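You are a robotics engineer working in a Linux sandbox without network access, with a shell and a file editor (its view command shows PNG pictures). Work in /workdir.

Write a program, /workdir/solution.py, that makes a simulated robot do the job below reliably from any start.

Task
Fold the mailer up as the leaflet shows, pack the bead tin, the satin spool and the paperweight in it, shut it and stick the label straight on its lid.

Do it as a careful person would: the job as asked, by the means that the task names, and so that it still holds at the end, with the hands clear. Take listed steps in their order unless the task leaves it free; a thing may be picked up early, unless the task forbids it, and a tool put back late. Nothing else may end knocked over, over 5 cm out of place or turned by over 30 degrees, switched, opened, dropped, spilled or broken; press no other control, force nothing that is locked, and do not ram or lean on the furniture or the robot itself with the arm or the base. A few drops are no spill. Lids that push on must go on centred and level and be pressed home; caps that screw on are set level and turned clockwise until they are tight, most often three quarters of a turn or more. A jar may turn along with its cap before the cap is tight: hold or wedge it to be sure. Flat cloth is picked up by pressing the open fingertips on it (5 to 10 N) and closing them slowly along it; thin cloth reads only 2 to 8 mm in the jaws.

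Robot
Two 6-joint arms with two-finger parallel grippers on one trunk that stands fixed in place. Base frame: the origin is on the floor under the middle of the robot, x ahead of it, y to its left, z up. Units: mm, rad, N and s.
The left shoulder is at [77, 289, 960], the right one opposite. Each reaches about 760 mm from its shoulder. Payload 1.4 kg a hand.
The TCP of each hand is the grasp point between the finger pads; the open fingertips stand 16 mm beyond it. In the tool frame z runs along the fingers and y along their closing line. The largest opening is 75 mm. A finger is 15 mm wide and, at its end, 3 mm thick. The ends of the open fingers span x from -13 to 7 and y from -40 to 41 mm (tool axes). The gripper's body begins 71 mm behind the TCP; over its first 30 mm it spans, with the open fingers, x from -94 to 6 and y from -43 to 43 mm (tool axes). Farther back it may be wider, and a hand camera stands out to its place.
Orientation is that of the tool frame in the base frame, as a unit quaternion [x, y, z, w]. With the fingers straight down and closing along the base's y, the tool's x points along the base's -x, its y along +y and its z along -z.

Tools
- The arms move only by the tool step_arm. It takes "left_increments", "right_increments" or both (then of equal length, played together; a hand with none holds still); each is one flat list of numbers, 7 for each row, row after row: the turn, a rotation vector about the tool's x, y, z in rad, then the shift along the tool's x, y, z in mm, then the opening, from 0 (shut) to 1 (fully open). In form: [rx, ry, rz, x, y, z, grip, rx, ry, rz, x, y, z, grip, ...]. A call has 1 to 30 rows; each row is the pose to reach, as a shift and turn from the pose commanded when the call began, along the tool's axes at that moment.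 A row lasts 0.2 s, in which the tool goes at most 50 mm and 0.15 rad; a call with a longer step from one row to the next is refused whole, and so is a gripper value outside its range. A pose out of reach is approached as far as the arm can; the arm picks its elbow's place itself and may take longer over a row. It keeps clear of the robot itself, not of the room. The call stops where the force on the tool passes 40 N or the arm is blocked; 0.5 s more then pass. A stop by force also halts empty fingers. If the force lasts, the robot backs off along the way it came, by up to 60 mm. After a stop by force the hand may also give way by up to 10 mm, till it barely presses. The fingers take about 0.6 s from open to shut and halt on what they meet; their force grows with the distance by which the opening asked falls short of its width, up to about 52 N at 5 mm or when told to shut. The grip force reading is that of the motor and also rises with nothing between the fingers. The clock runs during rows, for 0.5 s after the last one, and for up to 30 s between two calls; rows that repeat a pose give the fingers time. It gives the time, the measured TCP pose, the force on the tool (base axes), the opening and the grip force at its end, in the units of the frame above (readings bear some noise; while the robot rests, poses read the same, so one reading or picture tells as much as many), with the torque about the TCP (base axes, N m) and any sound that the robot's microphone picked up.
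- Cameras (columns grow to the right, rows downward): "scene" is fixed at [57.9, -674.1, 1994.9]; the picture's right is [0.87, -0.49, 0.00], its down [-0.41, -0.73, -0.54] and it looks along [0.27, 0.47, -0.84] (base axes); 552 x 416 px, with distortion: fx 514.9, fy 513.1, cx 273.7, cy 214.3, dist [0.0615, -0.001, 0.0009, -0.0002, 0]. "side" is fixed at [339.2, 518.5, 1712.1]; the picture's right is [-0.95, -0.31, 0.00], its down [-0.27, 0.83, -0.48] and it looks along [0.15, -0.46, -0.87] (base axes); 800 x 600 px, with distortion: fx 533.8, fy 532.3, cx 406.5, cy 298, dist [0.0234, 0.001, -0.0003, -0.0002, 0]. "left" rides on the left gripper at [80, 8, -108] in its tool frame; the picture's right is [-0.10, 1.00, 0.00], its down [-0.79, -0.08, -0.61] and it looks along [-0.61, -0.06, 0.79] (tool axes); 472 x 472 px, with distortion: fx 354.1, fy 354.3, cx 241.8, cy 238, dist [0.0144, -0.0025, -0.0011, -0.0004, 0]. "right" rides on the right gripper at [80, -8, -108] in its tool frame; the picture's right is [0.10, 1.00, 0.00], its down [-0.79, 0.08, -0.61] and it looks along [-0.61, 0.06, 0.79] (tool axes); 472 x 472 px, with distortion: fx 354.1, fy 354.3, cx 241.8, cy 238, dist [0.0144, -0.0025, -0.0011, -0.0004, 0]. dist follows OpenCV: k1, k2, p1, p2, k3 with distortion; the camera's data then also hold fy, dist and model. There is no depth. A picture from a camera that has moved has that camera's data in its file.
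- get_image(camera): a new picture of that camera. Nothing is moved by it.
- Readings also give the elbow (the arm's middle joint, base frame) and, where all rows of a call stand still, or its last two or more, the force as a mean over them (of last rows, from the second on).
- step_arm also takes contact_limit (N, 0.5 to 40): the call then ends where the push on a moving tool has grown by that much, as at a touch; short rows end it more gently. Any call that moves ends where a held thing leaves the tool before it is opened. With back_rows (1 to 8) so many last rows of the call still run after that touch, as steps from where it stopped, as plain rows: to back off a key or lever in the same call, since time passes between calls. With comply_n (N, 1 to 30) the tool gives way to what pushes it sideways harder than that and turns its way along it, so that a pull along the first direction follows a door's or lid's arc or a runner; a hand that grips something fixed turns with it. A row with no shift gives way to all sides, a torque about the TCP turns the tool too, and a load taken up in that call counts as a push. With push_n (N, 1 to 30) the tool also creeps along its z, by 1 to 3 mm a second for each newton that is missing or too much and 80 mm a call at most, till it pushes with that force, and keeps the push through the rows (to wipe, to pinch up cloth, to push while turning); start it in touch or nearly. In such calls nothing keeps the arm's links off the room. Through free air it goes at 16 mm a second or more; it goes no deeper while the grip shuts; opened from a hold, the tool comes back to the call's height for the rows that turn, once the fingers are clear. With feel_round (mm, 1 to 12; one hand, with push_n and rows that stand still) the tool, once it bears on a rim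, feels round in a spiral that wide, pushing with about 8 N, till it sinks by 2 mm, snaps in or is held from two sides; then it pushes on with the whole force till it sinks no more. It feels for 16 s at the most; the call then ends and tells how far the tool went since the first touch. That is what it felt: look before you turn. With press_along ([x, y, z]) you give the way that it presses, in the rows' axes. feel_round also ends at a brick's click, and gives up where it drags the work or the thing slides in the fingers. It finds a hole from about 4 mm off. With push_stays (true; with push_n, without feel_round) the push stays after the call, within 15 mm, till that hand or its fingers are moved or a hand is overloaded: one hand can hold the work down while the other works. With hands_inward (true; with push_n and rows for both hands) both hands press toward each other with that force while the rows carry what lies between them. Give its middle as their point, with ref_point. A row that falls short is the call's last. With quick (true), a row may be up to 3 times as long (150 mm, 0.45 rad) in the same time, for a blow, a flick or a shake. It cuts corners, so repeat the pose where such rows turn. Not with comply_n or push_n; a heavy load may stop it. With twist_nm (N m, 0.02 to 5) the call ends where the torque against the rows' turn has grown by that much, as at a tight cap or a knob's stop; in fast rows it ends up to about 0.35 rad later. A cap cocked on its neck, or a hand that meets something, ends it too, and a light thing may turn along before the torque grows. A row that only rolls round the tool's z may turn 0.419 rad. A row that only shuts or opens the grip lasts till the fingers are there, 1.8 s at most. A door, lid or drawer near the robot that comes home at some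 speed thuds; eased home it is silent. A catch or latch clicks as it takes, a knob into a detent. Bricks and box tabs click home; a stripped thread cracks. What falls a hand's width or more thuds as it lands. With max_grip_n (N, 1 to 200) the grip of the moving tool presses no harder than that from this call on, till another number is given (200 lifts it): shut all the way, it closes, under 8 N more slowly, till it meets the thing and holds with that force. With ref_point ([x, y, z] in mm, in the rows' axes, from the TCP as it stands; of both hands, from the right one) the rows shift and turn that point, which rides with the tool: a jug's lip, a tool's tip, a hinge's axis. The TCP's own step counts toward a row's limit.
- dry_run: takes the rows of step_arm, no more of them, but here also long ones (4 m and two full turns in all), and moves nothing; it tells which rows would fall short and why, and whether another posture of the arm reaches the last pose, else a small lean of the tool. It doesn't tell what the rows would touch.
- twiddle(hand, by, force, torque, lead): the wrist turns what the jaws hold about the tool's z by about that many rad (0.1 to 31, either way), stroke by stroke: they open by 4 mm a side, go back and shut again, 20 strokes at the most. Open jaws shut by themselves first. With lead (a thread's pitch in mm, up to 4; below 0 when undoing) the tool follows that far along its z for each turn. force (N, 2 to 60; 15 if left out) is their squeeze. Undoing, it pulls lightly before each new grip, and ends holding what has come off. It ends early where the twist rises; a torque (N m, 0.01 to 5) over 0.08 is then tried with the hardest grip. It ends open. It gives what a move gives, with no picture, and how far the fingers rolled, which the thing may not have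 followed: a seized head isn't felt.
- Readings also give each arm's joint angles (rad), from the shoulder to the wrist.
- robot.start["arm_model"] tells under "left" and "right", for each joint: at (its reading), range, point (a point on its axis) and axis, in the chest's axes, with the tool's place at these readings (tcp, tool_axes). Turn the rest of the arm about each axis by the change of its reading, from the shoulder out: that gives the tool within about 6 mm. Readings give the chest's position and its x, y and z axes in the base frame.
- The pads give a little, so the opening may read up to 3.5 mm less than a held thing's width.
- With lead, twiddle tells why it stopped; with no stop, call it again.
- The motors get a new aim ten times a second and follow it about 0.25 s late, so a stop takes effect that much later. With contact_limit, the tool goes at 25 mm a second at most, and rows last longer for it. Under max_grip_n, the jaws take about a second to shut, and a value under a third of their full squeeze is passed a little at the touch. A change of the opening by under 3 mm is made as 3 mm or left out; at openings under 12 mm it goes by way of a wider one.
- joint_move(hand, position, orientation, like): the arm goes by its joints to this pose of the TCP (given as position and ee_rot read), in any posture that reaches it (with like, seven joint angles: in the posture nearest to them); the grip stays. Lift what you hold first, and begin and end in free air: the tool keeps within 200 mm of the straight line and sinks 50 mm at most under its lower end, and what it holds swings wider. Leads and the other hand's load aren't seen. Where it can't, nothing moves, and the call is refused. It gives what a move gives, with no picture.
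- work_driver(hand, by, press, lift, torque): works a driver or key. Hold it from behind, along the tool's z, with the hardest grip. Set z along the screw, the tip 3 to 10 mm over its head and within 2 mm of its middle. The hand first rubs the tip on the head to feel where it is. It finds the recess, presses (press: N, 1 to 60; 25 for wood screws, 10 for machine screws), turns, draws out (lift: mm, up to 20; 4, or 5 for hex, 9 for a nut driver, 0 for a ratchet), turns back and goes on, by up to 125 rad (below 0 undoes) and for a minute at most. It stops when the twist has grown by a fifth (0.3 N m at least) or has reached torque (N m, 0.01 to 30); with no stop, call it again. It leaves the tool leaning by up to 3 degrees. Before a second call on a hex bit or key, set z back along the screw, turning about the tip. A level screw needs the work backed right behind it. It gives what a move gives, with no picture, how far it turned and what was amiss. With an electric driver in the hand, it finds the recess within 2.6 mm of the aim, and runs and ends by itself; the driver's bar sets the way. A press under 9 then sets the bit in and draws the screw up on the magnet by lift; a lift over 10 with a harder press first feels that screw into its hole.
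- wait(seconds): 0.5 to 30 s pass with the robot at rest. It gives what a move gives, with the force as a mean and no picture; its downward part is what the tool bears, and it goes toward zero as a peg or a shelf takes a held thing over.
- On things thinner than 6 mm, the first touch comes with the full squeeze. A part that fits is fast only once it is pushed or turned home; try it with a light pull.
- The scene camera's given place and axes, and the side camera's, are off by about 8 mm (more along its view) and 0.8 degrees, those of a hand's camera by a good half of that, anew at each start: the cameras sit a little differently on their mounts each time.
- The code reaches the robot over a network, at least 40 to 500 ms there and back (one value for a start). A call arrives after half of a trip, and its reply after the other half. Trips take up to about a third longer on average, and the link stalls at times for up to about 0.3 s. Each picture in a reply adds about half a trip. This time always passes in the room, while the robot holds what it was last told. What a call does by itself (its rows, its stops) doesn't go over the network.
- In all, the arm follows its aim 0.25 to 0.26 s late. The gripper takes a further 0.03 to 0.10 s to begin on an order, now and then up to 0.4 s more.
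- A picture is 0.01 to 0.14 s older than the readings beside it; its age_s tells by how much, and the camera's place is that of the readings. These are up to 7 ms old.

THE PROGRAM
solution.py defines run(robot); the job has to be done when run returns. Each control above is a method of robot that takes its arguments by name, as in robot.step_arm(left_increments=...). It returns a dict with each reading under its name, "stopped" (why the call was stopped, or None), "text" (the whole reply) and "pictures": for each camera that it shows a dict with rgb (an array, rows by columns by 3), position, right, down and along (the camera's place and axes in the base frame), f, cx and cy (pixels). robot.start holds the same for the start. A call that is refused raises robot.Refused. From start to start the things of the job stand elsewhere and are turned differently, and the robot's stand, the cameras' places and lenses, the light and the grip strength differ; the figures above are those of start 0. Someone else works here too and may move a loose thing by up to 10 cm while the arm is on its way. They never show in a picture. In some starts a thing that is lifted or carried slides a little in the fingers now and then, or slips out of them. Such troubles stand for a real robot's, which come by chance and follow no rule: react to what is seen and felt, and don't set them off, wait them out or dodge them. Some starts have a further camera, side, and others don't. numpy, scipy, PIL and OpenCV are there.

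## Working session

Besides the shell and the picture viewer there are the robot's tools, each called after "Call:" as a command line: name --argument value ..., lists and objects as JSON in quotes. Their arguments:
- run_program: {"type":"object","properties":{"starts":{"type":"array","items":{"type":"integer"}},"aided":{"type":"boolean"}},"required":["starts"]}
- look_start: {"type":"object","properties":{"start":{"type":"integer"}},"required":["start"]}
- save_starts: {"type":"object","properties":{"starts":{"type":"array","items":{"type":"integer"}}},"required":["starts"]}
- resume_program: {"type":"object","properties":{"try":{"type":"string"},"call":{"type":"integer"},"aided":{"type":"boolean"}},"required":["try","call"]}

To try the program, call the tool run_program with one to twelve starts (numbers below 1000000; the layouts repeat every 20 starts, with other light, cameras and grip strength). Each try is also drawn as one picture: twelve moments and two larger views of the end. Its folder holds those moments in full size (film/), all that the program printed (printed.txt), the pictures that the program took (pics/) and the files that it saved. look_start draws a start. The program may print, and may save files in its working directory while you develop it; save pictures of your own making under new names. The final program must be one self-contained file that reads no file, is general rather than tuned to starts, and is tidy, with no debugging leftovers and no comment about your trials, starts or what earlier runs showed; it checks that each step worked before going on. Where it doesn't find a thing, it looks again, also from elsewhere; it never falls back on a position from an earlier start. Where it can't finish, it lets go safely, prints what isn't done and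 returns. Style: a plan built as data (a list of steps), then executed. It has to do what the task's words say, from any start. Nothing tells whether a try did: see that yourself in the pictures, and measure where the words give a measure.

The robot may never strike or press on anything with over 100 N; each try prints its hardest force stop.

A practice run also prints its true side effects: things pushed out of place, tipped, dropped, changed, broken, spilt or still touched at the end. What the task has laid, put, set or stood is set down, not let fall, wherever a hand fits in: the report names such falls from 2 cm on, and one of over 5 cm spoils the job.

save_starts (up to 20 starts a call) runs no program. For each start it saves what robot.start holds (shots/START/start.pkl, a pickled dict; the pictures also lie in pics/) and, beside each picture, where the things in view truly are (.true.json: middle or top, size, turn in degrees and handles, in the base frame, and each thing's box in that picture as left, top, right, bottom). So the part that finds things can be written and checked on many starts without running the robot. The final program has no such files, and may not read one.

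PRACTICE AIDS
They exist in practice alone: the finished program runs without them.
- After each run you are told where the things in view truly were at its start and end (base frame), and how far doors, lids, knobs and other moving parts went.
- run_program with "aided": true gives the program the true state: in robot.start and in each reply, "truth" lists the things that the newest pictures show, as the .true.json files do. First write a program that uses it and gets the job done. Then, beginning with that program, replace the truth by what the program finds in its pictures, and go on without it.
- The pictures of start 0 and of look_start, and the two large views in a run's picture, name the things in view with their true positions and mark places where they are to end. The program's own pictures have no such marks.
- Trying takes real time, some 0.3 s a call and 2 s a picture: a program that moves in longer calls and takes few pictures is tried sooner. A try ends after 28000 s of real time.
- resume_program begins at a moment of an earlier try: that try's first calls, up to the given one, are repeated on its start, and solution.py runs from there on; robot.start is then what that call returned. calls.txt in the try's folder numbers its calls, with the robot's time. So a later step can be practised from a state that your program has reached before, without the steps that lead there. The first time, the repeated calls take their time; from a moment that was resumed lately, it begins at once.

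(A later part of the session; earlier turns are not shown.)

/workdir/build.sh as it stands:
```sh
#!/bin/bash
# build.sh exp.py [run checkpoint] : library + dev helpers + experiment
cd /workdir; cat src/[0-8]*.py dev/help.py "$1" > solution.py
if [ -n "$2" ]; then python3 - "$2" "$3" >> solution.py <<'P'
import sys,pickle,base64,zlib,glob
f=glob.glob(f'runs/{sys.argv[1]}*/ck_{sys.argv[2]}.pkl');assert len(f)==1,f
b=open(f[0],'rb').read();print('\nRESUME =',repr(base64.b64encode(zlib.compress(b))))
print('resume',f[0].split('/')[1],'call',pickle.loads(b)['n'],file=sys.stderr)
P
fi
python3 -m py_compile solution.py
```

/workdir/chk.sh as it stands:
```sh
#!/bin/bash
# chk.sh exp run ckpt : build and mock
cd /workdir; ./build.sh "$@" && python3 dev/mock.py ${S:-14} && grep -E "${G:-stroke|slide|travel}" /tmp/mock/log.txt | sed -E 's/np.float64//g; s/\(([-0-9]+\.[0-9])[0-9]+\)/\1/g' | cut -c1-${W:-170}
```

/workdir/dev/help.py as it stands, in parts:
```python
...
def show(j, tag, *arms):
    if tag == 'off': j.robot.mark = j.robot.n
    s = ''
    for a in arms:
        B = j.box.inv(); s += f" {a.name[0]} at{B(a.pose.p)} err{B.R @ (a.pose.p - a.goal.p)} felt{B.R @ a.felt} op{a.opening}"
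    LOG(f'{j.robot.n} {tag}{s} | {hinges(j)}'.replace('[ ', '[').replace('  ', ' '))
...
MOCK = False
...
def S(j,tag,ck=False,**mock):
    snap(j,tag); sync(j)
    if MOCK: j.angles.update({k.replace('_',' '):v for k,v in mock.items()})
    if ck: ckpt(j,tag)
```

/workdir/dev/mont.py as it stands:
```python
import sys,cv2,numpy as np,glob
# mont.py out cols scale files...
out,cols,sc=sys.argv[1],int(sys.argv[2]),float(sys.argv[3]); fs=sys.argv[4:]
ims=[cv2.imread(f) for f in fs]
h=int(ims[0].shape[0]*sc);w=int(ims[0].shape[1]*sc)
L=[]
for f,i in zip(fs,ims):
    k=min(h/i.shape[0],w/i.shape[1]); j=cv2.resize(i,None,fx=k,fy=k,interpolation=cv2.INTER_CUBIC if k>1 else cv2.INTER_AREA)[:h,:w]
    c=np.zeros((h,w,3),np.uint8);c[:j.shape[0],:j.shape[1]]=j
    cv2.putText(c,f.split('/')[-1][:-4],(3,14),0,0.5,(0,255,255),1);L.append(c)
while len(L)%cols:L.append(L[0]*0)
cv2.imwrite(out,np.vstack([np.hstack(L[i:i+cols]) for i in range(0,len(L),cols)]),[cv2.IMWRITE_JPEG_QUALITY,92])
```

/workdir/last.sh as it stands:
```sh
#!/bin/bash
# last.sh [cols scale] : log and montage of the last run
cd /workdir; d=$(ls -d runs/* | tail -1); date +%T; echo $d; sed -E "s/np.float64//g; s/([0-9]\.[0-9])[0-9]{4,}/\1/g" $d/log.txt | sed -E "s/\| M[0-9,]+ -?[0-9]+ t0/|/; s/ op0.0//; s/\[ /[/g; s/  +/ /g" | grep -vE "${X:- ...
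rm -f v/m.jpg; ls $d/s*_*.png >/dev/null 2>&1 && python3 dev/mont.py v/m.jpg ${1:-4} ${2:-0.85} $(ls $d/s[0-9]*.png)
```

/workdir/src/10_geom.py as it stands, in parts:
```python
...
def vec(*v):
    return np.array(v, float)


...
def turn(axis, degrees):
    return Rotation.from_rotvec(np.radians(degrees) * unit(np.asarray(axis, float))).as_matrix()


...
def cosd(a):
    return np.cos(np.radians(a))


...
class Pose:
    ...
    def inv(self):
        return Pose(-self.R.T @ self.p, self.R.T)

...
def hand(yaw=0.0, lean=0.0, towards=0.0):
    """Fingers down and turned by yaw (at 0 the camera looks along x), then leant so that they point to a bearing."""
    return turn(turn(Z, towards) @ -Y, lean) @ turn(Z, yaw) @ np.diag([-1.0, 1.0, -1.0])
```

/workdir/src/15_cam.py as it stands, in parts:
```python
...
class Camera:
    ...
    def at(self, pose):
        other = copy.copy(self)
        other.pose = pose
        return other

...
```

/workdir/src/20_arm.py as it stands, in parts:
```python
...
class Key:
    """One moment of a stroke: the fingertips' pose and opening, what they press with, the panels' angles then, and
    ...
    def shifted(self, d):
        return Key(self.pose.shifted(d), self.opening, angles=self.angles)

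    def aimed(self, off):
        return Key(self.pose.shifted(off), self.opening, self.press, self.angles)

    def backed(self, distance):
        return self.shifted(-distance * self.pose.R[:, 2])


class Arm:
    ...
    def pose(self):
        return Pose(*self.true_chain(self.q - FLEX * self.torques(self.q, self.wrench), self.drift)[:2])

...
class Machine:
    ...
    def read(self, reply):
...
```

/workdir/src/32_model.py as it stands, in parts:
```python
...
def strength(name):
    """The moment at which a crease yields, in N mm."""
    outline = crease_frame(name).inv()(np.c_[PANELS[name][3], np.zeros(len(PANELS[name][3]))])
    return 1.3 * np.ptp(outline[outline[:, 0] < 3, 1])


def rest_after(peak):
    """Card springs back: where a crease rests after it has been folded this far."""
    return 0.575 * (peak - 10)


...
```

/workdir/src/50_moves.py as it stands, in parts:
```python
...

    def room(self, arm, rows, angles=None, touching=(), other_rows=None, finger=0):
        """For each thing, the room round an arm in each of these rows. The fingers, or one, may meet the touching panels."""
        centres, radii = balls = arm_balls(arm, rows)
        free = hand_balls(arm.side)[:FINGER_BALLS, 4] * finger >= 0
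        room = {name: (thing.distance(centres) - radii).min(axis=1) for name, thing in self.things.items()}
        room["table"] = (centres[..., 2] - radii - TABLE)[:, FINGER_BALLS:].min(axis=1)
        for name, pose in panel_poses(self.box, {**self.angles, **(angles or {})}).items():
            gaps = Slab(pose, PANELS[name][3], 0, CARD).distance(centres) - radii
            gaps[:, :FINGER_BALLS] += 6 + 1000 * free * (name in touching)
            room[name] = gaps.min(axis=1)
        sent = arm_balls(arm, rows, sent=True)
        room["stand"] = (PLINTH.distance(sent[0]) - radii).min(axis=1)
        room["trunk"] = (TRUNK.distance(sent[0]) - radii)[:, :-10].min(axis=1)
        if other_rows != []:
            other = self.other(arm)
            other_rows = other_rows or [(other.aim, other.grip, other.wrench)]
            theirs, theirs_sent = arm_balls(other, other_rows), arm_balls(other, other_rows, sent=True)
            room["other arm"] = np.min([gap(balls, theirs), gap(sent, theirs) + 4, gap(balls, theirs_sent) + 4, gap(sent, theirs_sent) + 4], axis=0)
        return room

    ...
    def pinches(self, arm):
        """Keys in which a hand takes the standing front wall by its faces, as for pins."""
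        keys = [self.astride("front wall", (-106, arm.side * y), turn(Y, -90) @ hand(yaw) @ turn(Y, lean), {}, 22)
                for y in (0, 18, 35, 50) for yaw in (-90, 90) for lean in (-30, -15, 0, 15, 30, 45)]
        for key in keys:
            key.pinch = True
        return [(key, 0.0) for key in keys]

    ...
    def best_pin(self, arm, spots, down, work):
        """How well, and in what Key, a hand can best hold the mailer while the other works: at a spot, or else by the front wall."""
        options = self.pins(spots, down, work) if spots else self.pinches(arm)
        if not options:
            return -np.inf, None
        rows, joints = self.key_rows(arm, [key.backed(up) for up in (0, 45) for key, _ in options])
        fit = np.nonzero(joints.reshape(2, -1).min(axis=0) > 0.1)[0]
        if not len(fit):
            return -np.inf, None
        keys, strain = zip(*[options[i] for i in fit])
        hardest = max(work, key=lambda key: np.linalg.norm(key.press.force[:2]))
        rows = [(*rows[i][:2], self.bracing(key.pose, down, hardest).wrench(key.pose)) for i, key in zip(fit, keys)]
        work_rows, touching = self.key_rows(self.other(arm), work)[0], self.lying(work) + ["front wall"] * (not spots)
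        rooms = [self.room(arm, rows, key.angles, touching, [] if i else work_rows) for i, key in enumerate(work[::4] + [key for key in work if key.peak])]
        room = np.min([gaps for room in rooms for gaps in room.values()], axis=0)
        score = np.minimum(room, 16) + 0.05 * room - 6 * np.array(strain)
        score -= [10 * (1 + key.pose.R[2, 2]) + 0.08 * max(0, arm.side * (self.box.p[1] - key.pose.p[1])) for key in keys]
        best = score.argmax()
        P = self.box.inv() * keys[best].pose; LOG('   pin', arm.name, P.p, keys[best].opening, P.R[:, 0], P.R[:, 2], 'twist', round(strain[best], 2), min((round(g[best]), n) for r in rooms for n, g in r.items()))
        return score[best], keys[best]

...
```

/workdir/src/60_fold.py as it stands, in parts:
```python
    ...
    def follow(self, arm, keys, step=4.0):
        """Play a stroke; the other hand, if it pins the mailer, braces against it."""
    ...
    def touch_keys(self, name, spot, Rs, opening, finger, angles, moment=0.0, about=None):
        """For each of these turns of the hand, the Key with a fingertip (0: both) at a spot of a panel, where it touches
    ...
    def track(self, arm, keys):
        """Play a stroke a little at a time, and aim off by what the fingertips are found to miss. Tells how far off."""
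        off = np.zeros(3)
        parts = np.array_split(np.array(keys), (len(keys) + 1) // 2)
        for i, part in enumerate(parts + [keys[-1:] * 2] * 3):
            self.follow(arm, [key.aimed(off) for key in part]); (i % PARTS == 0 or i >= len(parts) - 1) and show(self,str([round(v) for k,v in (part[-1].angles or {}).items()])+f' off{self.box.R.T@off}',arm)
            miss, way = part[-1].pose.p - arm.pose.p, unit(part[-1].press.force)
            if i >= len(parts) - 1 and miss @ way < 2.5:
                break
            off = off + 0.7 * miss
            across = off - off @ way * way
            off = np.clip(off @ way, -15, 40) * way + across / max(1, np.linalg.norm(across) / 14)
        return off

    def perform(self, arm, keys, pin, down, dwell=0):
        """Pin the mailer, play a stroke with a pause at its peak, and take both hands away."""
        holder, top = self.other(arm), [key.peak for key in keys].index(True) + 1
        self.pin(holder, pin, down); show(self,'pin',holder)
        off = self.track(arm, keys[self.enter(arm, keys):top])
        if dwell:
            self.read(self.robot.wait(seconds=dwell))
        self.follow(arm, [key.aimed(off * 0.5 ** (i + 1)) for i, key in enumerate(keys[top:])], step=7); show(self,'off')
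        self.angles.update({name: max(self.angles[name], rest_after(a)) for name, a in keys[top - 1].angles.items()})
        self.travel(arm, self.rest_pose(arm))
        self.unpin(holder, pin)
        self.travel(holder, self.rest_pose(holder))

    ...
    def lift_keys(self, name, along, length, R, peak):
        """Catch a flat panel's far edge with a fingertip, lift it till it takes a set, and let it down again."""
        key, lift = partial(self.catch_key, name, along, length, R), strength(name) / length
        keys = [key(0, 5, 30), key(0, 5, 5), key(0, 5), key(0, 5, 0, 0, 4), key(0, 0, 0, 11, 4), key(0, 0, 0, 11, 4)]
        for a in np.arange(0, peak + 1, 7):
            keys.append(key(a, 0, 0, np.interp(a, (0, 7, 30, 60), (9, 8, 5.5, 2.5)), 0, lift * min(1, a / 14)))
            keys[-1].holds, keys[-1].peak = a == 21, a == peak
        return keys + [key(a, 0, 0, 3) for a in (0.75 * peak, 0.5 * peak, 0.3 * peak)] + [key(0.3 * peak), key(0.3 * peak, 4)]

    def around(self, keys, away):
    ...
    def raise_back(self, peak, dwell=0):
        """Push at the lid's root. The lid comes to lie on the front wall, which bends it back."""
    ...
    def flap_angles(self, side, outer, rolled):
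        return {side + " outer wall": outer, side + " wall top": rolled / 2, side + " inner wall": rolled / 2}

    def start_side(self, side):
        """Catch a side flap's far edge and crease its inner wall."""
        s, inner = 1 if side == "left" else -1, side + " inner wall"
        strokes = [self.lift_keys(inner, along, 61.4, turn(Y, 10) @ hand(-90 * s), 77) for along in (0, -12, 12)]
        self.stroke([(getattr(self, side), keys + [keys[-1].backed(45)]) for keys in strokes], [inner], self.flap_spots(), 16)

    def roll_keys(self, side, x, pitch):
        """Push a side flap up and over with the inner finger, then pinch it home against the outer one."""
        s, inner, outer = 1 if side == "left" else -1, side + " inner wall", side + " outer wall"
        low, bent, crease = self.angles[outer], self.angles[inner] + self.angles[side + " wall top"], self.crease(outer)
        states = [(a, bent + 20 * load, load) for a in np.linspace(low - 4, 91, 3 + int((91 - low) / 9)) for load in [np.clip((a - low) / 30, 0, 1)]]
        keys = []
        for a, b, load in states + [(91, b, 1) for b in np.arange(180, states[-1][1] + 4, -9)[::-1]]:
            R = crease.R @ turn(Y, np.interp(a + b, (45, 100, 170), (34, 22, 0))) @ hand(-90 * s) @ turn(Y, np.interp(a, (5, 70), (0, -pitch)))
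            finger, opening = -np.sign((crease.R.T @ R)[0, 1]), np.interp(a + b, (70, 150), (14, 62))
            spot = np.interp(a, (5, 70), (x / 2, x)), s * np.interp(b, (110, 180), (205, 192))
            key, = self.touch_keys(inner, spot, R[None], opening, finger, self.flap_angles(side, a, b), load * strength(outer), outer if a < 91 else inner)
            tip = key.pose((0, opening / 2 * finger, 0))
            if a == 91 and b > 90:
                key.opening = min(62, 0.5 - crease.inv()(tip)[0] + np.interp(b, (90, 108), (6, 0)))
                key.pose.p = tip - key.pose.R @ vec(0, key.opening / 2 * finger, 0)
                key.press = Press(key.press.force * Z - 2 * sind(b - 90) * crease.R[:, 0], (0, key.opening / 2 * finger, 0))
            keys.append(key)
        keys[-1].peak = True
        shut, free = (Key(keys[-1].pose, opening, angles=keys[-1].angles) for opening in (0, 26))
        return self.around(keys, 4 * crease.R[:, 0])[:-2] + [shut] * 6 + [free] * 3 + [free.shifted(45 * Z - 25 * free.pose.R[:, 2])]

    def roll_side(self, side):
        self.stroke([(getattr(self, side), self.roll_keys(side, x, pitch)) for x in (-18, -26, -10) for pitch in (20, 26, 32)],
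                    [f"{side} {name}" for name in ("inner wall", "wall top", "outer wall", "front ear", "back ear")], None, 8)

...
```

```bash
cd /workdir && N=100 X='^ pin |push|stroke|lag|slide|snap|ckpt' W=210 ./last.sh 3 0.9
```

```text
04:21:36
runs/062_start14
314 pin l at[-14.2 184. 7.1] err[0.8 -1. 3.4] felt[0.4 0.1 -20.3] op59.8 | Lfe=86.3 Lbe=85.8 fw=92.5 bw=81.2 Rfe=88.2
316 [95, 1] off[0. 0. 0.] r at[53.6 -61.3 88. ] err[1.7 0.7 -1.3] felt[-3.3 -2.6 0.8] | lid=1.9 bw=92.5 Rbe=89.4
317 off | bw=89.8
 state fw=92 bw=90 Lfe=86 Lbe=86 Rfe=88 Rbe=89 Rwt=21?
325 pin l at[-45.4 27.2 50.8] err[6.7 -2.3 7.3] felt[-0.2 -1. -10.7] op2.5 | Lfe=81.4 lid=0.9 bw=86.6
327 [-4, 12, 12] off[0. 0. 0.] r at[-9.3 -219.1 3.8] err[-0.3 -3.3 7.7] felt[1.1 2.8 -3.9] op14.0 | Row=-1.6 Riw=-1.7 Rwt=8.6
328 [12, 16, 16] off[0.2 2.3 -5.4] r at[-8.9 -201.2 31. ] err[0.8 0.6 -0.1] felt[-0.2 0.1 0.1] op14.0 | Row=1.3 Riw=3.2 Rwt=25.1
329 [28, 21, 21] off[-0.5 0.2 -1.5] r at[-10.6 -174.6 72.5] err[2.1 1.9 0.1] felt[-0.3 0.3 0.7] op14.0 | Row=12.4 Riw=8.2 Rwt=41.5
330 [44, 22, 22] off[-1.6 -1.3 -0.5] r at[-14. -154.9 91.3] err[1.9 1. -0.4] felt[-0.4 0.6 1. ] op24.2 | Row=18.4 Riw=10.4 Rwt=48.4
331 [59, 22, 22] off[-1.8 -1.1 0.1] r at[-15.7 -133.4 102.1] err[2.6 -1. -0.7] felt[-0.2 1.5 -0.3] op33.4 | Lfe=80.5 Row=24.4 Riw=12.1 Rwt=54.1
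332 [75, 22, 22] off[-2.4 0.4 0.5] r at[-18.1 -107.3 106.7] err[2.2 -1.4 -0.2] felt[-0.8 0.9 0.4] op43.7 | Row=29.8 Riw=13.2 Rwt=63.3
333 [91, 22, 22] off[-2.3 1.1 0.3] r at[-21.5 -79. 97.9] err[-1.2 0.9 -4.5] felt[-0.3 1.1 -0.5] op52.9 | Rwt=84.5
334 [91, 32, 32] off[0.2 -0.3 3.3] r at[-21.1 -78.4 87.7] err[-3.3 -3.9 -7.3] felt[-0.3 0.8 -0.5] op62.1 | Row=21.9 Rwt=92.0
335 [91, 40, 40] off[2.3 2.6 6.1] r at[-21.1 -74.3 76.7] err[-5.4 -9.1 -9.1] felt[0.5 1. -1.4] op62.1 | Row=18.2 Rwt=100.7
336 [91, 50, 50] off[4.5 7.2 8.2] r at[-19.7 -65.6 61.9] err[-6.1 -9.4 -10.1] felt[0.5 0.9 -1.4] op57.0 | Row=16.8 Riw=12.1 Rwt=117.0
337 [91, 58, 58] off[5.6 8.7 9.5] r at[-20.3 -63.9 50.8] err[-8. -8.5 -7.7] felt[1. 1.7 -2.2] op49.2 | Rfe=95.7 Rbe=94.4 Row=15.0 Rwt=128.3
338 [91, 68, 68] off[7.3 8.6 8.3] r at[-16. -65.4 41.2] err[-5.2 -4.9 -5.2] felt[0.7 2.1 -2.2] op39.6 | Rfe=104.1 Rbe=101.6 Row=12.8 Rwt=137.3
339 [91, 76, 76] off[5.8 6. 6.1] r at[-14.6 -70.9 36.1] err[-2.5 -1.7 -1.5] felt[0.8 2.3 -2.6] op27.8 | Rfe=106.8 Rbe=102.6 Row=10.8 Rwt=141.5
340 [91, 86, 86] off[3.5 3. 2.9] r at[-13.7 -77.5 34.2] err[0.8 1. 1.9] felt[0.5 2.4 -2.2] op15.2 | Rfe=104.5 Row=9.3 Rwt=143.5
341 [91, 90, 90] off[0.5 0.2 -0.5] r at[-13.8 -78.2 34.7] err[3.7 5.7 5.2] felt[0.5 2.1 -2.4] op10.3 | Rfe=102.4 Rbe=100.6 Row=7.7 Rwt=144.4
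342 off | Lfe=79.5 Rfe=88.4 Rbe=89.6 Riw=3.0 Rwt=83.8
 state fw=92 bw=86 Lfe=79 Lbe=86 Rfe=88 Rbe=90 Row=7 Rwt=84
```

```bash
cd /workdir && python3 - <<'E'
s=open('src/60_fold.py').read()
s=s.replace('''        return keys + [key(a, 0, 0, 3) for a in (0.75 * peak, 0.5 * peak, 0.3 * peak)] + [key(0.3 * peak), key(0.3 * peak, 4)]
''','''        rest = rest_after(peak)
        return keys + [key(a, 0, 0, 2) for a in np.linspace(peak, rest, 4)[1:]] + [key(rest), key(rest, 7)]
''')
i=s.index('    def roll_keys(self'); k=s.index('    def roll_side(self')
s=s[:i]+'''    def roll_keys(self, side, x, pitch):
        """Push a side flap up and over with the inner finger, then pinch it home against the outer one."""
        s, inner, outer = 1 if side == "left" else -1, side + " inner wall", side + " outer wall"
        low, bent, crease = self.angles[outer], self.angles[inner] + self.angles[side + " wall top"], self.crease(outer)
        states = [(low, bent - 10, 0), (low, bent, 0), (low, bent + 10, 0.5)] + [(a, bent + 22, 1) for a in np.linspace(low + 2, 91, 3 + int((91 - low) / 9))]
        keys = []
        for a, b, load in states + [(91, b, 1) for b in np.arange(180, states[-1][1] + 4, -8)[::-1]]:
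            lean = np.interp(a + b, (45, 120, 195, 245), (34, 20, 18, 0))
            R = crease.R @ turn(Y, lean) @ hand(-90 * s) @ turn(Y, np.interp(a, (5, 70), (0, -pitch)))
            finger = -np.sign((crease.R.T @ R)[0, 1])
            spot = np.interp(a, (5, 70), (x / 2, x)), s * np.interp(a + b, (40, 70, 140, 185, 215, 270), (207, 198, 198, 207, 207, 192))
            key, = self.touch_keys(inner, spot, R[None], 0, finger, self.flap_angles(side, a, b), load * strength(outer), outer if a < 91 else inner)
            tip, reach = key.pose.p, (0.5 - crease.inv()(key.pose.p)[0]) / cosd(lean)
            key.opening = np.interp(a + b, (70, 140), (14, 60)) if a < 91 else min(72, reach + np.interp(b, (80, 100), (15, 0)))
            key.press.at[1] += key.opening / 2 * finger
            key.pose.p = tip - R @ vec(0, key.opening / 2 * finger, 0)
            if a == 91:
                key.press.force = key.press.force * Z - 2.3 * crease.R[:, 0]
            keys.append(key)
        keys[-1].peak = True
        shut, free = (Key(keys[-1].pose, opening, angles=keys[-1].angles) for opening in (0, 26))
        return [keys[0].backed(35), keys[0].backed(15)] + keys + [shut] * 6 + [free] * 3 + [free.shifted(45 * Z - 25 * free.pose.R[:, 2])]

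'''+s[k:]
open('src/60_fold.py','w').write(s)
s=open('src/50_moves.py').read()
s=s.replace("other_rows=None, finger=0):","other_rows=None, finger=0, slack=6):").replace("+= 6 + 1000 * free","+= slack + 1000 * free")
s=s.replace("touching, [] if i else work_rows) for i","touching, [] if i else work_rows, slack=0) for i")
open('src/50_moves.py','w').write(s)
E
cat > dev/e4.py <<'E'
def experiment(j):
    global PARTS; PARTS=9
    j.start_side('right'); S(j,'rstart',1)
    if not MOCK and j.angles['right inner wall']+j.angles['right wall top']<25: return
    j.raise_back(95); S(j,'square',1,back_wall=89)
    PARTS=1
    j.roll_side('right'); S(j,'rroll',1)
E
time G='push|stroke|travel|  pin left .-5' W=200 ./chk.sh dev/e4.py 061 ears
```

```text
mock t 117 ok
  stroke ['right inner wall'] (3.7, 0) (3.7, 'right lid wing') [(4, 'right lid wing', 0), (3, 'right lid wing', 2), (2, 'right lid wing', 1)]
  push back wall 95 [(45.4), (43.1), (80.6), (29.5), (28.5), inf] 28.539730242184046 ('lid', (0, 0), 15.7) ('right', (2.4, 'right lid wing'), 'slant', [1])
   pin left [-52.2  47.2  42.4] 22 [ 0.  -1.   0.3] [-0.  -0.3 -1. ] twist 0.0 (2, 'left front ear')
   pin left [-52.1  12.5  43.5] 22 [ 0.  -0.9  0.5] [-0.  -0.5 -0.9] twist 0.0 (5, 'left front ear')
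   pin left [-52.1  29.5  43.5] 22 [ 0.  -0.9  0.5] [-0.  -0.5 -0.9] twist 0.0 (-1, 'left front ear')
   pin left [-52.1  12.5  43.5] 22 [ 0.  -0.9  0.5] [-0.  -0.5 -0.9] twist 0.0 (5, 'left front ear')
   pin left [-52.1  29.5  43.5] 22 [ 0.  -0.9  0.5] [-0.  -0.5 -0.9] twist 0.0 (-3, 'other arm')
  stroke ['right inner wall', 'right wall top', 'right outer wall', 'right front ear', 'right back ear'] (4.1, 3) (10.9, 'tuck') [(13, 'front wall', 1), (13, 'board', 7), (13, 'board', 8), (11, 'tuck'resume 061_start14 call 297

real	0m9.061s
user	0m9.986s
sys	0m0.178s
```

Call:
resume_program --try "061_start14" --call 297 --aided true

```text
start 14: the program ran to its end; ended at 1005 s after 52 calls; force stops 0; side effects: none; picture: runs/063_start14/film.png
truly, at the start (base frame, mm): mailer middle [356.0, 108.0, 741.0], turned -88.0 degrees; bead tin middle [399.0, -214.0, 758.0], turned -74.0 degrees; mailer inside top [360.0, 108.0, 743.0], turned -88.0 degrees; satin spool middle [312.0, -230.0, 758.0], turned -74.0 degrees; paperweight middle [482.0, -185.0, 758.0], turned -68.0 degrees; label middle [371.0, 424.0, 815.0], turned -107.0 degrees; mailer left outer wall middle [352.0, 228.0, 741.0], turned to -0.0 degrees (shut 90.0, open 0.0); mailer left wall top middle [350.0, 263.0, 741.0], turned to 0.0 degrees (shut 90.0, open 0.0); mailer left front ear middle [268.0, 213.0, 741.0], turned to -0.0 degrees (shut 90.0, open 0.0); mailer left back ear middle [436.0, 220.0, 741.0], turned to 0.0 degrees (shut 90.0, open 0.0); mailer front wall middle [271.0, 105.0, 741.0], turned to 0.0 degrees (shut 90.0, open 0.0); mailer left inner wall middle [349.0, 297.0, 741.0], turned to 0.0 degrees (shut 90.0, open 0.0); mailer back wall middle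 [442.0, 111.0, 741.0], turned to -0.0 degrees (shut 90.0, open 0.0); mailer left lid wing middle [522.0, 215.0, 741.0], turned to 0.0 degrees (shut 90.0, open 0.0); mailer lid middle [526.0, 115.0, 741.0], turned to -0.0 degrees (shut 90.0, open 0.0); mailer right outer wall middle [361.0, -12.0, 741.0], turned to -0.0 degrees (shut 90.0, open 0.0)
truly, at the end (base frame, mm): mailer middle [386.0, 107.0, 741.0], turned -85.0 degrees; bead tin middle [399.0, -214.0, 758.0], turned -74.0 degrees; satin spool middle [312.0, -230.0, 758.0], turned -74.0 degrees; paperweight middle [482.0, -185.0, 758.0], turned -68.0 degrees; label middle [371.0, 424.0, 815.0], turned -107.0 degrees; label feeder middle [408.0, 412.0, 777.0], turned -107.0 degrees; mailer left inner wall middle [369.0, 295.0, 742.0], turned to 0.8 degrees (shut 90.0, open 0.0); mailer left lid wing middle [435.0, 212.0, 857.0], turned to 0.0 degrees (shut 90.0, open 0.0); mailer left wall top middle [372.0, 261.0, 742.0], turned to -0.8 degrees (shut 90.0, open 0.0); mailer left outer wall middle [375.0, 227.0, 742.0], turned to 0.4 degrees (shut 90.0, open 0.0); mailer left front ear middle [349.0, 191.0, 771.0], turned to 85.8 degrees (shut 90.0, open 0.0); mailer left back ear middle [410.0, 196.0, 773.0], turned to 85.8 degrees (shut 90.0, open 0.0); order picking board middle [398.0, -209.0, 744.0], turned -74.0 degrees; mailer tuck flap middle [445.0, 113.0, 937.0], turned to 0.5 degrees (shut 90.0, open 0.0); mailer lid middle [444.0, 112.0, 857.0], turned to 1.2 degrees (shut 90.0, open 0.0); mailer front wall middle [334.0, 102.0, 773.0], turned to 92.0 degrees (shut 90.0, open 0.0)
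truly, parts that move: mailer left outer wall turns from 90 (shut) to 0 (open) degrees: -0 at the start, -0.8 to 0.5 on the way, 0.4 at the end; mailer left wall top turns from 90 (shut) to 0 (open) degrees: 0 at the start, -0.8 to 0.7 on the way, -0.8 at the end; mailer left front ear turns from 90 (shut) to 0 (open) degrees: -0 at the start, -41.3 to 150.6 on the way, 85.8 at the end; mailer left back ear turns from 90 (shut) to 0 (open) degrees: 0 at the start, -12.2 to 150.5 on the way, 85.8 at the end; mailer front wall turns from 90 (shut) to 0 (open) degrees: 0 at the start, 0 to 96 on the way, 92 at the end; mailer left inner wall turns from 90 (shut) to 0 (open) degrees: 0 at the start, 0 to 1 on the way, 0.8 at the end; mailer back wall turns from 90 (shut) to 0 (open) degrees: -0 at the start, -0 to 92.5 on the way, 87.6 at the end; mailer left lid wing turns from 90 (shut) to 0 (open) degrees: 0 at the start, 0 to 0 on the way, 0 at the end
```

```bash
cd /workdir && sed -i "s/show(self,str(\[round(v) for k,v in (part\[-1\].angles or {}).items()\])+f' off{self.box.R.T@off}',arm)/show(self,str([round(v) for k,v in (part[-1].angles or {}).items()][:2]),arm)/" src/60_fold.py; N=100 X='^ pin |push|stroke|lag|slide|snap|ckpt' W=210 ./last.sh 3 0.9 | sed -E 's/off\[[^]]*\]//'
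```

```text
04:33:03
runs/063_start14
300 pin l at[-13.5 38.4 7.8] err[1.5 -1.6 3.7] felt[0.6 -0.3 -18.8] | Lfe=86.3 Lbe=85.8 fw=92.5 bw=81.2 Rfe=88.3 Rbe=89.4
302 caught r at[-1.3 -203.9 24.9] err[-1.3 -0.5 0.1] felt[0.3 6.9 -1.5] op24.6 | Riw=8.3 Rwt=8.5 Row=2.5
303 [35]  r at[-0.9 -198.6 37.8] err[-0.9 -2.3 -0.2] felt[0.2 5.9 -2.2] op24.4 | Riw=13.2 Rwt=13.6 Row=3.6
306 [77]  r at[-0.3 -158.4 66.5] err[-1.6 -2.6 5.7] felt[0.8 3.7 -4.5] op24.2 | Riw=15.7 Rwt=59.6 Row=-0.0
307 off | Riw=3.9 Rwt=27.2
 state fw=92 bw=81 Lfe=86 Lbe=86 Rfe=88 Rbe=89 Rwt=27 Riw=4
314 pin l at[-13.3 182.8 7.4] err[1.7 -2.2 3.6] felt[0.4 0.2 -20.6] op59.8 | 
316 [95, 1]  r at[53.2 -61.8 89.1] err[1.4 0.2 -0.3] felt[-1.4 -1. 0.3] | Liw=1.0 lid=2.0 bw=92.5 Rlidwg=0.9
317 off | bw=89.8
 state fw=92 bw=90 Lfe=86 Lbe=86 Rfe=88 Rbe=89 Rwt=27? Riw=4?
325 pin l at[-47.7 13.3 46.9] err[4.4 0.8 3.3] felt[-0.1 -1. -9.4] op2.5 | 
327 [0, 11, 11]  r at[-13.3 -220.4 4. ] err[-0.3 -3.7 6.8] felt[1. 2.5 -3.2] op14.0 | 
328 [0, 21, 21]  r at[-13.4 -205. 18.3] err[-0.5 0. 0.3] felt[0.2 0.3 0.7] op14.0 | Riw=5.0 Rwt=32.2 Row=2.4
329 [9, 27, 27]  r at[-10.8 -185.2 45.1] err[2.7 2.5 1.2] felt[-0.3 0.7 -0.2] op13.8 | bw=88.8 Riw=8.8 Rwt=44.8 Row=9.1
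330 [24, 27, 27]  r at[-13.2 -172.6 64.7] err[5.4 -0.1 0.1] felt[-0.7 1.3 0.3] op18.9 | Riw=10.3 Rwt=50.7 Row=17.4
331 [39, 27, 27]  r at[-17.8 -154. 82. ] err[6.3 1.7 1.4] felt[-1.3 0.5 0.9] op28.5 | Riw=11.3 Rwt=54.3 Row=31.9
332 [54, 27, 27]  r at[-23.7 -136.3 91.3] err[4.8 1.6 1.7] felt[-0.7 0.9 -0. ] op38.4 | Rwt=56.1 Row=44.6
333 [69, 27, 27]  r at[-26.7 -114.6 94.6] err[4.1 2.6 1.6] felt[-0.7 0.5 -0.3] op48.3 | Rwt=57.1 Row=59.2
334 [84, 27, 27]  r at[-26.5 -92.8 91.4] err[3.9 3.5 2.3] felt[-0.8 -0.1 -0.3] op58.2 | Rwt=56.1 Row=74.6
335 [91, 30, 30]  r at[-27.6 -73. 82.3] err[2.5 5.9 0.4] felt[-0.8 -0. -1.1] op57.3 | Rfe=89.4 Rwt=58.3 Row=85.7
336 [91, 38, 38]  r at[-27.3 -68.9 72.4] err[1.6 7.3 1.5] felt[-0.5 -0.1 -1.9] op67.4 | Riw=12.3 Rwt=63.2 Row=90.0
337 [91, 46, 46]  r at[-27.6 -66. 58.2] err[0.5 4.7 0.4] felt[-0.6 -0. -1.3] op64.4 | Riw=23.4 Rwt=69.0
338 [91, 54, 54]  r at[-27.2 -63.2 58.4] err[-0.2 3.7 12.6] felt[3. 4.6 -10. ] op58.2 | 
339 [91, 62, 62]  r at[-26.5 -65.9 31.1] err[-0.4 2.5 3.7] felt[1. 2.4 -4.3] op50.1 | fw=91.4 Riw=62.2 Rwt=67.7
340 [91, 70, 70]  r at[-26.6 -70.8 26.7] err[-0.8 2.1 0.6] felt[0.5 2. -2.5] op38.4 | Riw=77.1
341 [91, 78, 78]  r at[-26.5 -77.6 24.8] err[-1.1 0.7 -2.3] felt[0.2 1.9 -0.9] op25.1 | Riw=92.7
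342 [91, 86, 86]  r at[-27.5 -82.8 24.3] err[-2.4 0.1 -5.7] felt[-0. 2.1 0.1] op12.9 | Riw=108.2
343 [91, 90, 90]  r at[-27.5 -84.4 26.8] err[-3.5 0.2 -7.5] felt[-0.2 1.6 1.5] op9.2 | Riw=114.7 Rwt=65.1
344 off | bw=87.7 Rfe=88.4 Riw=63.1 Rwt=38.2 Row=51.5
 state fw=92 bw=88 Lfe=86 Lbe=86 Rfe=88 Rbe=90 Row=51 Rwt=38 Riw=63
```

```bash
cd /workdir && sed -i 's/@ hand(yaw) @ turn(Y, lean), {}, 22)/@ hand(yaw) @ turn(Y, lean), {"front wall": 86}, 22)/' src/50_moves.py && python3 - <<'E'
s=open('/workdir/src/60_fold.py').read()
s=s.replace("        self.follow(arm, [key.aimed(off * 0.5 ** (i + 1)) for i, key in enumerate(keys[top:])], step=7); show(self,'off')",
"""        rest = [key.aimed(off * 0.5 ** (i + 1)) for i, key in enumerate(keys[top:])]
        if DEEP:
            for k in range(0,8,2): self.follow(arm, rest[k:k+2], step=7); show(self,'shut',arm)
            rest = rest[8:]
        self.follow(arm, rest, step=7); show(self,'off')""")
open('/workdir/src/60_fold.py','w').write(s)
E
echo "DEEP=False" >> dev/help.py
cat > dev/e4.py <<'E'
def experiment(j):
    global PARTS,DEEP; PARTS=1; DEEP=True
    j.roll_side('right'); S(j,'rroll',1)
E
time G='push|stroke|travel' W=200 ./chk.sh dev/e4.py 063 square
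```

```text
mock t 58 ok
  stroke ['right inner wall', 'right wall top', 'right outer wall', 'right front ear', 'right back ear'] (2.7, 3) (2.7, 'board') [(3, 'board', 3), (3, 'board', 4), (3, 'board', 5), (2, 'board', 1), (2resume 063_start14 call 321

real	0m3.387s
user	0m3.459s
sys	0m0.103s
```

```bash
cd /workdir; cat dev/e4.py; wc -l src/*.py dev/help.py; ls runs | tail -5
```

```text
def experiment(j):
    global PARTS,DEEP; PARTS=1; DEEP=True
    j.roll_side('right'); S(j,'rroll',1)
   96 src/10_geom.py
   62 src/15_cam.py
  251 src/20_arm.py
  121 src/30_blank.py
  130 src/32_model.py
   62 src/40_job.py
  134 src/50_moves.py
  343 src/60_fold.py
  130 dev/help.py
 1329 total
059_start14
060_start14
061_start14
062_start14
063_start14
```

Call:
resume_program --try "063_start14" --call 321 --aided true

```text
start 14: the program ran to its end; ended at 985 s after 22 calls; force stops 0; side effects: order box front is still touched; order box right side is still touched; order box right inner is still touched; picture: runs/064_start14/film.png
truly, at the start (base frame, mm): mailer middle [356.0, 108.0, 741.0], turned -88.0 degrees; bead tin middle [399.0, -214.0, 758.0], turned -74.0 degrees; mailer inside top [360.0, 108.0, 743.0], turned -88.0 degrees; satin spool middle [312.0, -230.0, 758.0], turned -74.0 degrees; paperweight middle [482.0, -185.0, 758.0], turned -68.0 degrees; label middle [371.0, 424.0, 815.0], turned -107.0 degrees; mailer left outer wall middle [352.0, 228.0, 741.0], turned to -0.0 degrees (shut 90.0, open 0.0); mailer left wall top middle [350.0, 263.0, 741.0], turned to 0.0 degrees (shut 90.0, open 0.0); mailer left front ear middle [268.0, 213.0, 741.0], turned to -0.0 degrees (shut 90.0, open 0.0); mailer left back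 ear middle [436.0, 220.0, 741.0], turned to 0.0 degrees (shut 90.0, open 0.0); mailer front wall middle [271.0, 105.0, 741.0], turned to 0.0 degrees (shut 90.0, open 0.0); mailer left inner wall middle [349.0, 297.0, 741.0], turned to 0.0 degrees (shut 90.0, open 0.0); mailer back wall middle [442.0, 111.0, 741.0], turned to -0.0 degrees (shut 90.0, open 0.0); mailer left lid wing middle [522.0, 215.0, 741.0], turned to 0.0 degrees (shut 90.0, open 0.0); mailer lid middle [526.0, 115.0, 741.0], turned to -0.0 degrees (shut 90.0, open 0.0); mailer right outer wall middle [361.0, -12.0, 741.0], turned to -0.0 degrees (shut 90.0, open 0.0)
truly, at the end (base frame, mm): mailer middle [383.0, 109.0, 742.0], turned -84.0 degrees; bead tin middle [399.0, -214.0, 758.0], turned -74.0 degrees; satin spool middle [312.0, -230.0, 758.0], turned -74.0 degrees; paperweight middle [482.0, -185.0, 758.0], turned -68.0 degrees; label middle [371.0, 424.0, 815.0], turned -107.0 degrees; mailer right front ear middle [360.0, 21.0, 773.0], turned to 89.5 degrees (shut 90.0, open 0.0); mailer right inner wall middle [391.0, 27.0, 776.0], turned to 110.1 degrees (shut 90.0, open 0.0); mailer right outer wall middle [392.0, 21.0, 773.0], turned to 90.0 degrees (shut 90.0, open 0.0); mailer right wall top middle [392.0, 24.0, 806.0], turned to 70.0 degrees (shut 90.0, open 0.0); mailer left front ear middle [342.0, 191.0, 773.0], turned to 86.2 degrees (shut 90.0, open 0.0); mailer front wall middle [327.0, 103.0, 773.0], turned to 86.1 degrees (shut 90.0, open 0.0); mailer right back ear middle [423.0, 27.0, 772.0], turned to 89.5 degrees (shut 90.0, open 0.0); mailer left back ear middle [405.0, 198.0, 772.0], turned to 85.8 degrees (shut 90.0, open 0.0); mailer left outer wall middle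 [371.0, 228.0, 742.0], turned to 0.8 degrees (shut 90.0, open 0.0); mailer right lid wing middle [449.0, 14.0, 857.0], turned to 0.8 degrees (shut 90.0, open 0.0); mailer back wall middle [438.0, 114.0, 773.0], turned to 88.4 degrees (shut 90.0, open 0.0)
truly, parts that move: mailer left outer wall turns from 90 (shut) to 0 (open) degrees: -0 at the start, -0.2 to 0.9 on the way, 0.8 at the end; mailer left wall top turns from 90 (shut) to 0 (open) degrees: 0 at the start, -0.8 to 0 on the way, -0.8 at the end; mailer left front ear turns from 90 (shut) to 0 (open) degrees: -0 at the start, -0 to 86.3 on the way, 86.2 at the end; mailer left back ear turns from 90 (shut) to 0 (open) degrees: 0 at the start, 0 to 85.8 on the way, 85.8 at the end; mailer front wall turns from 90 (shut) to 0 (open) degrees: 0 at the start, 0 to 92.5 on the way, 86.1 at the end; mailer left inner wall turns from 90 (shut) to 0 (open) degrees: 0 at the start, 0 to 1 on the way, 0.8 at the end; mailer back wall turns from 90 (shut) to 0 (open) degrees: -0 at the start, -0 to 92.5 on the way, 88.4 at the end; mailer left lid wing turns from 90 (shut) to 0 (open) degrees: 0 at the start, 0 to 0 on the way, 0 at the end
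EXC
```

```bash
cd /workdir; N=100 X='^ pin |push|lag|slide|snap|ckpt' W=210 ./last.sh; cat runs/064_start14/printed.txt | tail -20
```

```text
04:37:53
runs/064_start14
 stroke ['right inner wall', 'right wall top', 'right outer wall', 'right front ear', 'right back ear'] ((2.7), 3) ((2.7), 'board') [(3, 'board', 3), (3, 'board', 4), (3, 'board', 5), (2, 'board', 1), (2, 'boar
325 pin l at[-56.2 45.6 42. ] err[0.8 1.1 -1.5] felt[-0.6 0.2 -7.2] op2.5 | Lfe=86.3 Lbe=85.8 lid=1.4 fw=86.4 bw=89.2 Rfe=88.2 Rbe=89.3
327 [0, 11] r at[-13. -220.7 3.9] err[-0. -4.1 6.7] felt[0.7 2.3 -2.9] op14.0 | Riw=3.8 Rwt=27.0
328 [0, 21] r at[-12.9 -204.9 18.8] err[0.1 -0. 0.8] felt[0. 0.6 0.1] op13.8 | Riw=4.7 Rwt=31.7 Row=1.9
329 [9, 27] r at[-12.5 -184.7 44.7] err[1.5 2.9 1. ] felt[-0.1 0.8 -0.6] op13.8 | Riw=9.2 Rwt=45.2 Row=8.4
330 [24, 27] r at[-15.1 -172.8 64. ] err[2.8 -0. -0.6] felt[-0.4 1.2 0.3] op18.9 | M382,108,743 6 t2 fw=88.4 Rwt=48.6 Row=18.2
331 [39, 27] r at[-18.9 -154.9 81.1] err[3.3 1. 0.1] felt[-0.5 1.1 0.2] op28.5 | M382,108,745 6 t4 fw=90.0 Riw=10.7 Rwt=51.9 Row=33.3
332 [54, 27] r at[-23.2 -136.1 91.4] err[2.6 1.3 0.6] felt[-0.5 0.9 -0. ] op38.4 | M382,108,746 6 t5 Low=0.9 fw=90.9 Rwt=53.0 Row=47.5
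333 [69, 27] r at[-24.4 -114.5 95.1] err[4. 2.4 1. ] felt[-0.6 0.6 -0.4] op48.3 | M382,108,745 6 t4 Row=62.9
334 [84, 27] r at[-24.1 -93.4 92.3] err[5.5 2.5 2.4] felt[-1. 0.1 -0.4] op58.2 | M382,108,745 6 t3 fw=89.5 Rwt=51.1 Row=78.4
335 [91, 30] r at[-27.8 -73. 81.8] err[3.1 5.1 -0.3] felt[-1.1 -0.1 -0.9] op57.3 | M382,108,744 6 t2 fw=88.5 Rfe=89.9 Rwt=53.3 Row=90.3
336 [91, 38] r at[-26.8 -70.3 72.6] err[2.9 5.3 1.3] felt[-0.4 0.5 -2.4] op67.4 | M382,108,742 6 t1 fw=87.1 Riw=12.9 Rwt=62.2
337 [91, 46] r at[-26.6 -64.5 58.3] err[2.6 4.5 0.3] felt[-0.7 0.4 -1.4] op64.4 | Rwt=78.6
338 [91, 54] r at[-27.9 -62.5 46.1] err[0.8 3.8 0.1] felt[-0.3 0.8 -1.6] op58.2 | Rwt=93.0
339 [91, 62] r at[-27.7 -66.1 39.9] err[-0.3 2.2 3.7] felt[1.1 2.6 -4.6] op47.8 | Riw=20.5 Rwt=99.2
340 [91, 70] r at[-27.1 -70.7 32.9] err[-0.9 2. 4.3] felt[1.3 2.7 -4.7] op38.0 | Riw=38.4
341 [91, 78] r at[-26.9 -76.9 29.7] err[-1.5 1.3 4.5] felt[1.4 2.7 -4.2] op24.8 | Riw=57.0
342 [91, 86] r at[-27.6 -79.8 30. ] err[-2.8 3.6 5.3] felt[1.9 2.1 -3.7] op17.0 | Rbe=90.2 Riw=86.5 Rwt=80.1
 call 343 ['stopped in row 1 (right hand): the held thing left the tool; the commanded pose is now the measured one'] stopped in row 1 (right hand): the held thing left the tool; the commanded pose is now the m
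^^^^^^^^^
 File "solution.py", line 993, in stroke
 self.perform(*options[best[1]], best[2], down)
 ~~~~~~~~~~~~^^^^^^^^^^^^^^^^^^^^^^^^^^^^^^^^^^
 File "solution.py", line 1026, in perform
 off = self.track(arm, keys[self.enter(arm, keys):top])
 File "solution.py", line 1013, in track
 self.follow(arm, [key.aimed(off) for key in part]); (i % PARTS == 0 or i >= len(parts) - 1) and show(self,str([round(v) for k,v in (part[-1].angles or {}).items()][:2]),arm)
 ~~~~~~~~~~~^^^^^^^^^^^^^^^^^^^^^^^^^^^^^^^^^^^^^^^
 File "solution.py", line 869, in follow
 return self.play(rows)
 ~~~~~~~~~^^^^^^
 File "solution.py", line 394, in play
 raise Failed(f"the arm stopped short: {self.reply['stopped'] or 'out of reach'}")
<run_path>.Failed: the arm stopped short: stopped in row 1 (right hand): the held thing left the tool; the commanded pose is now the measured one

EXC
```

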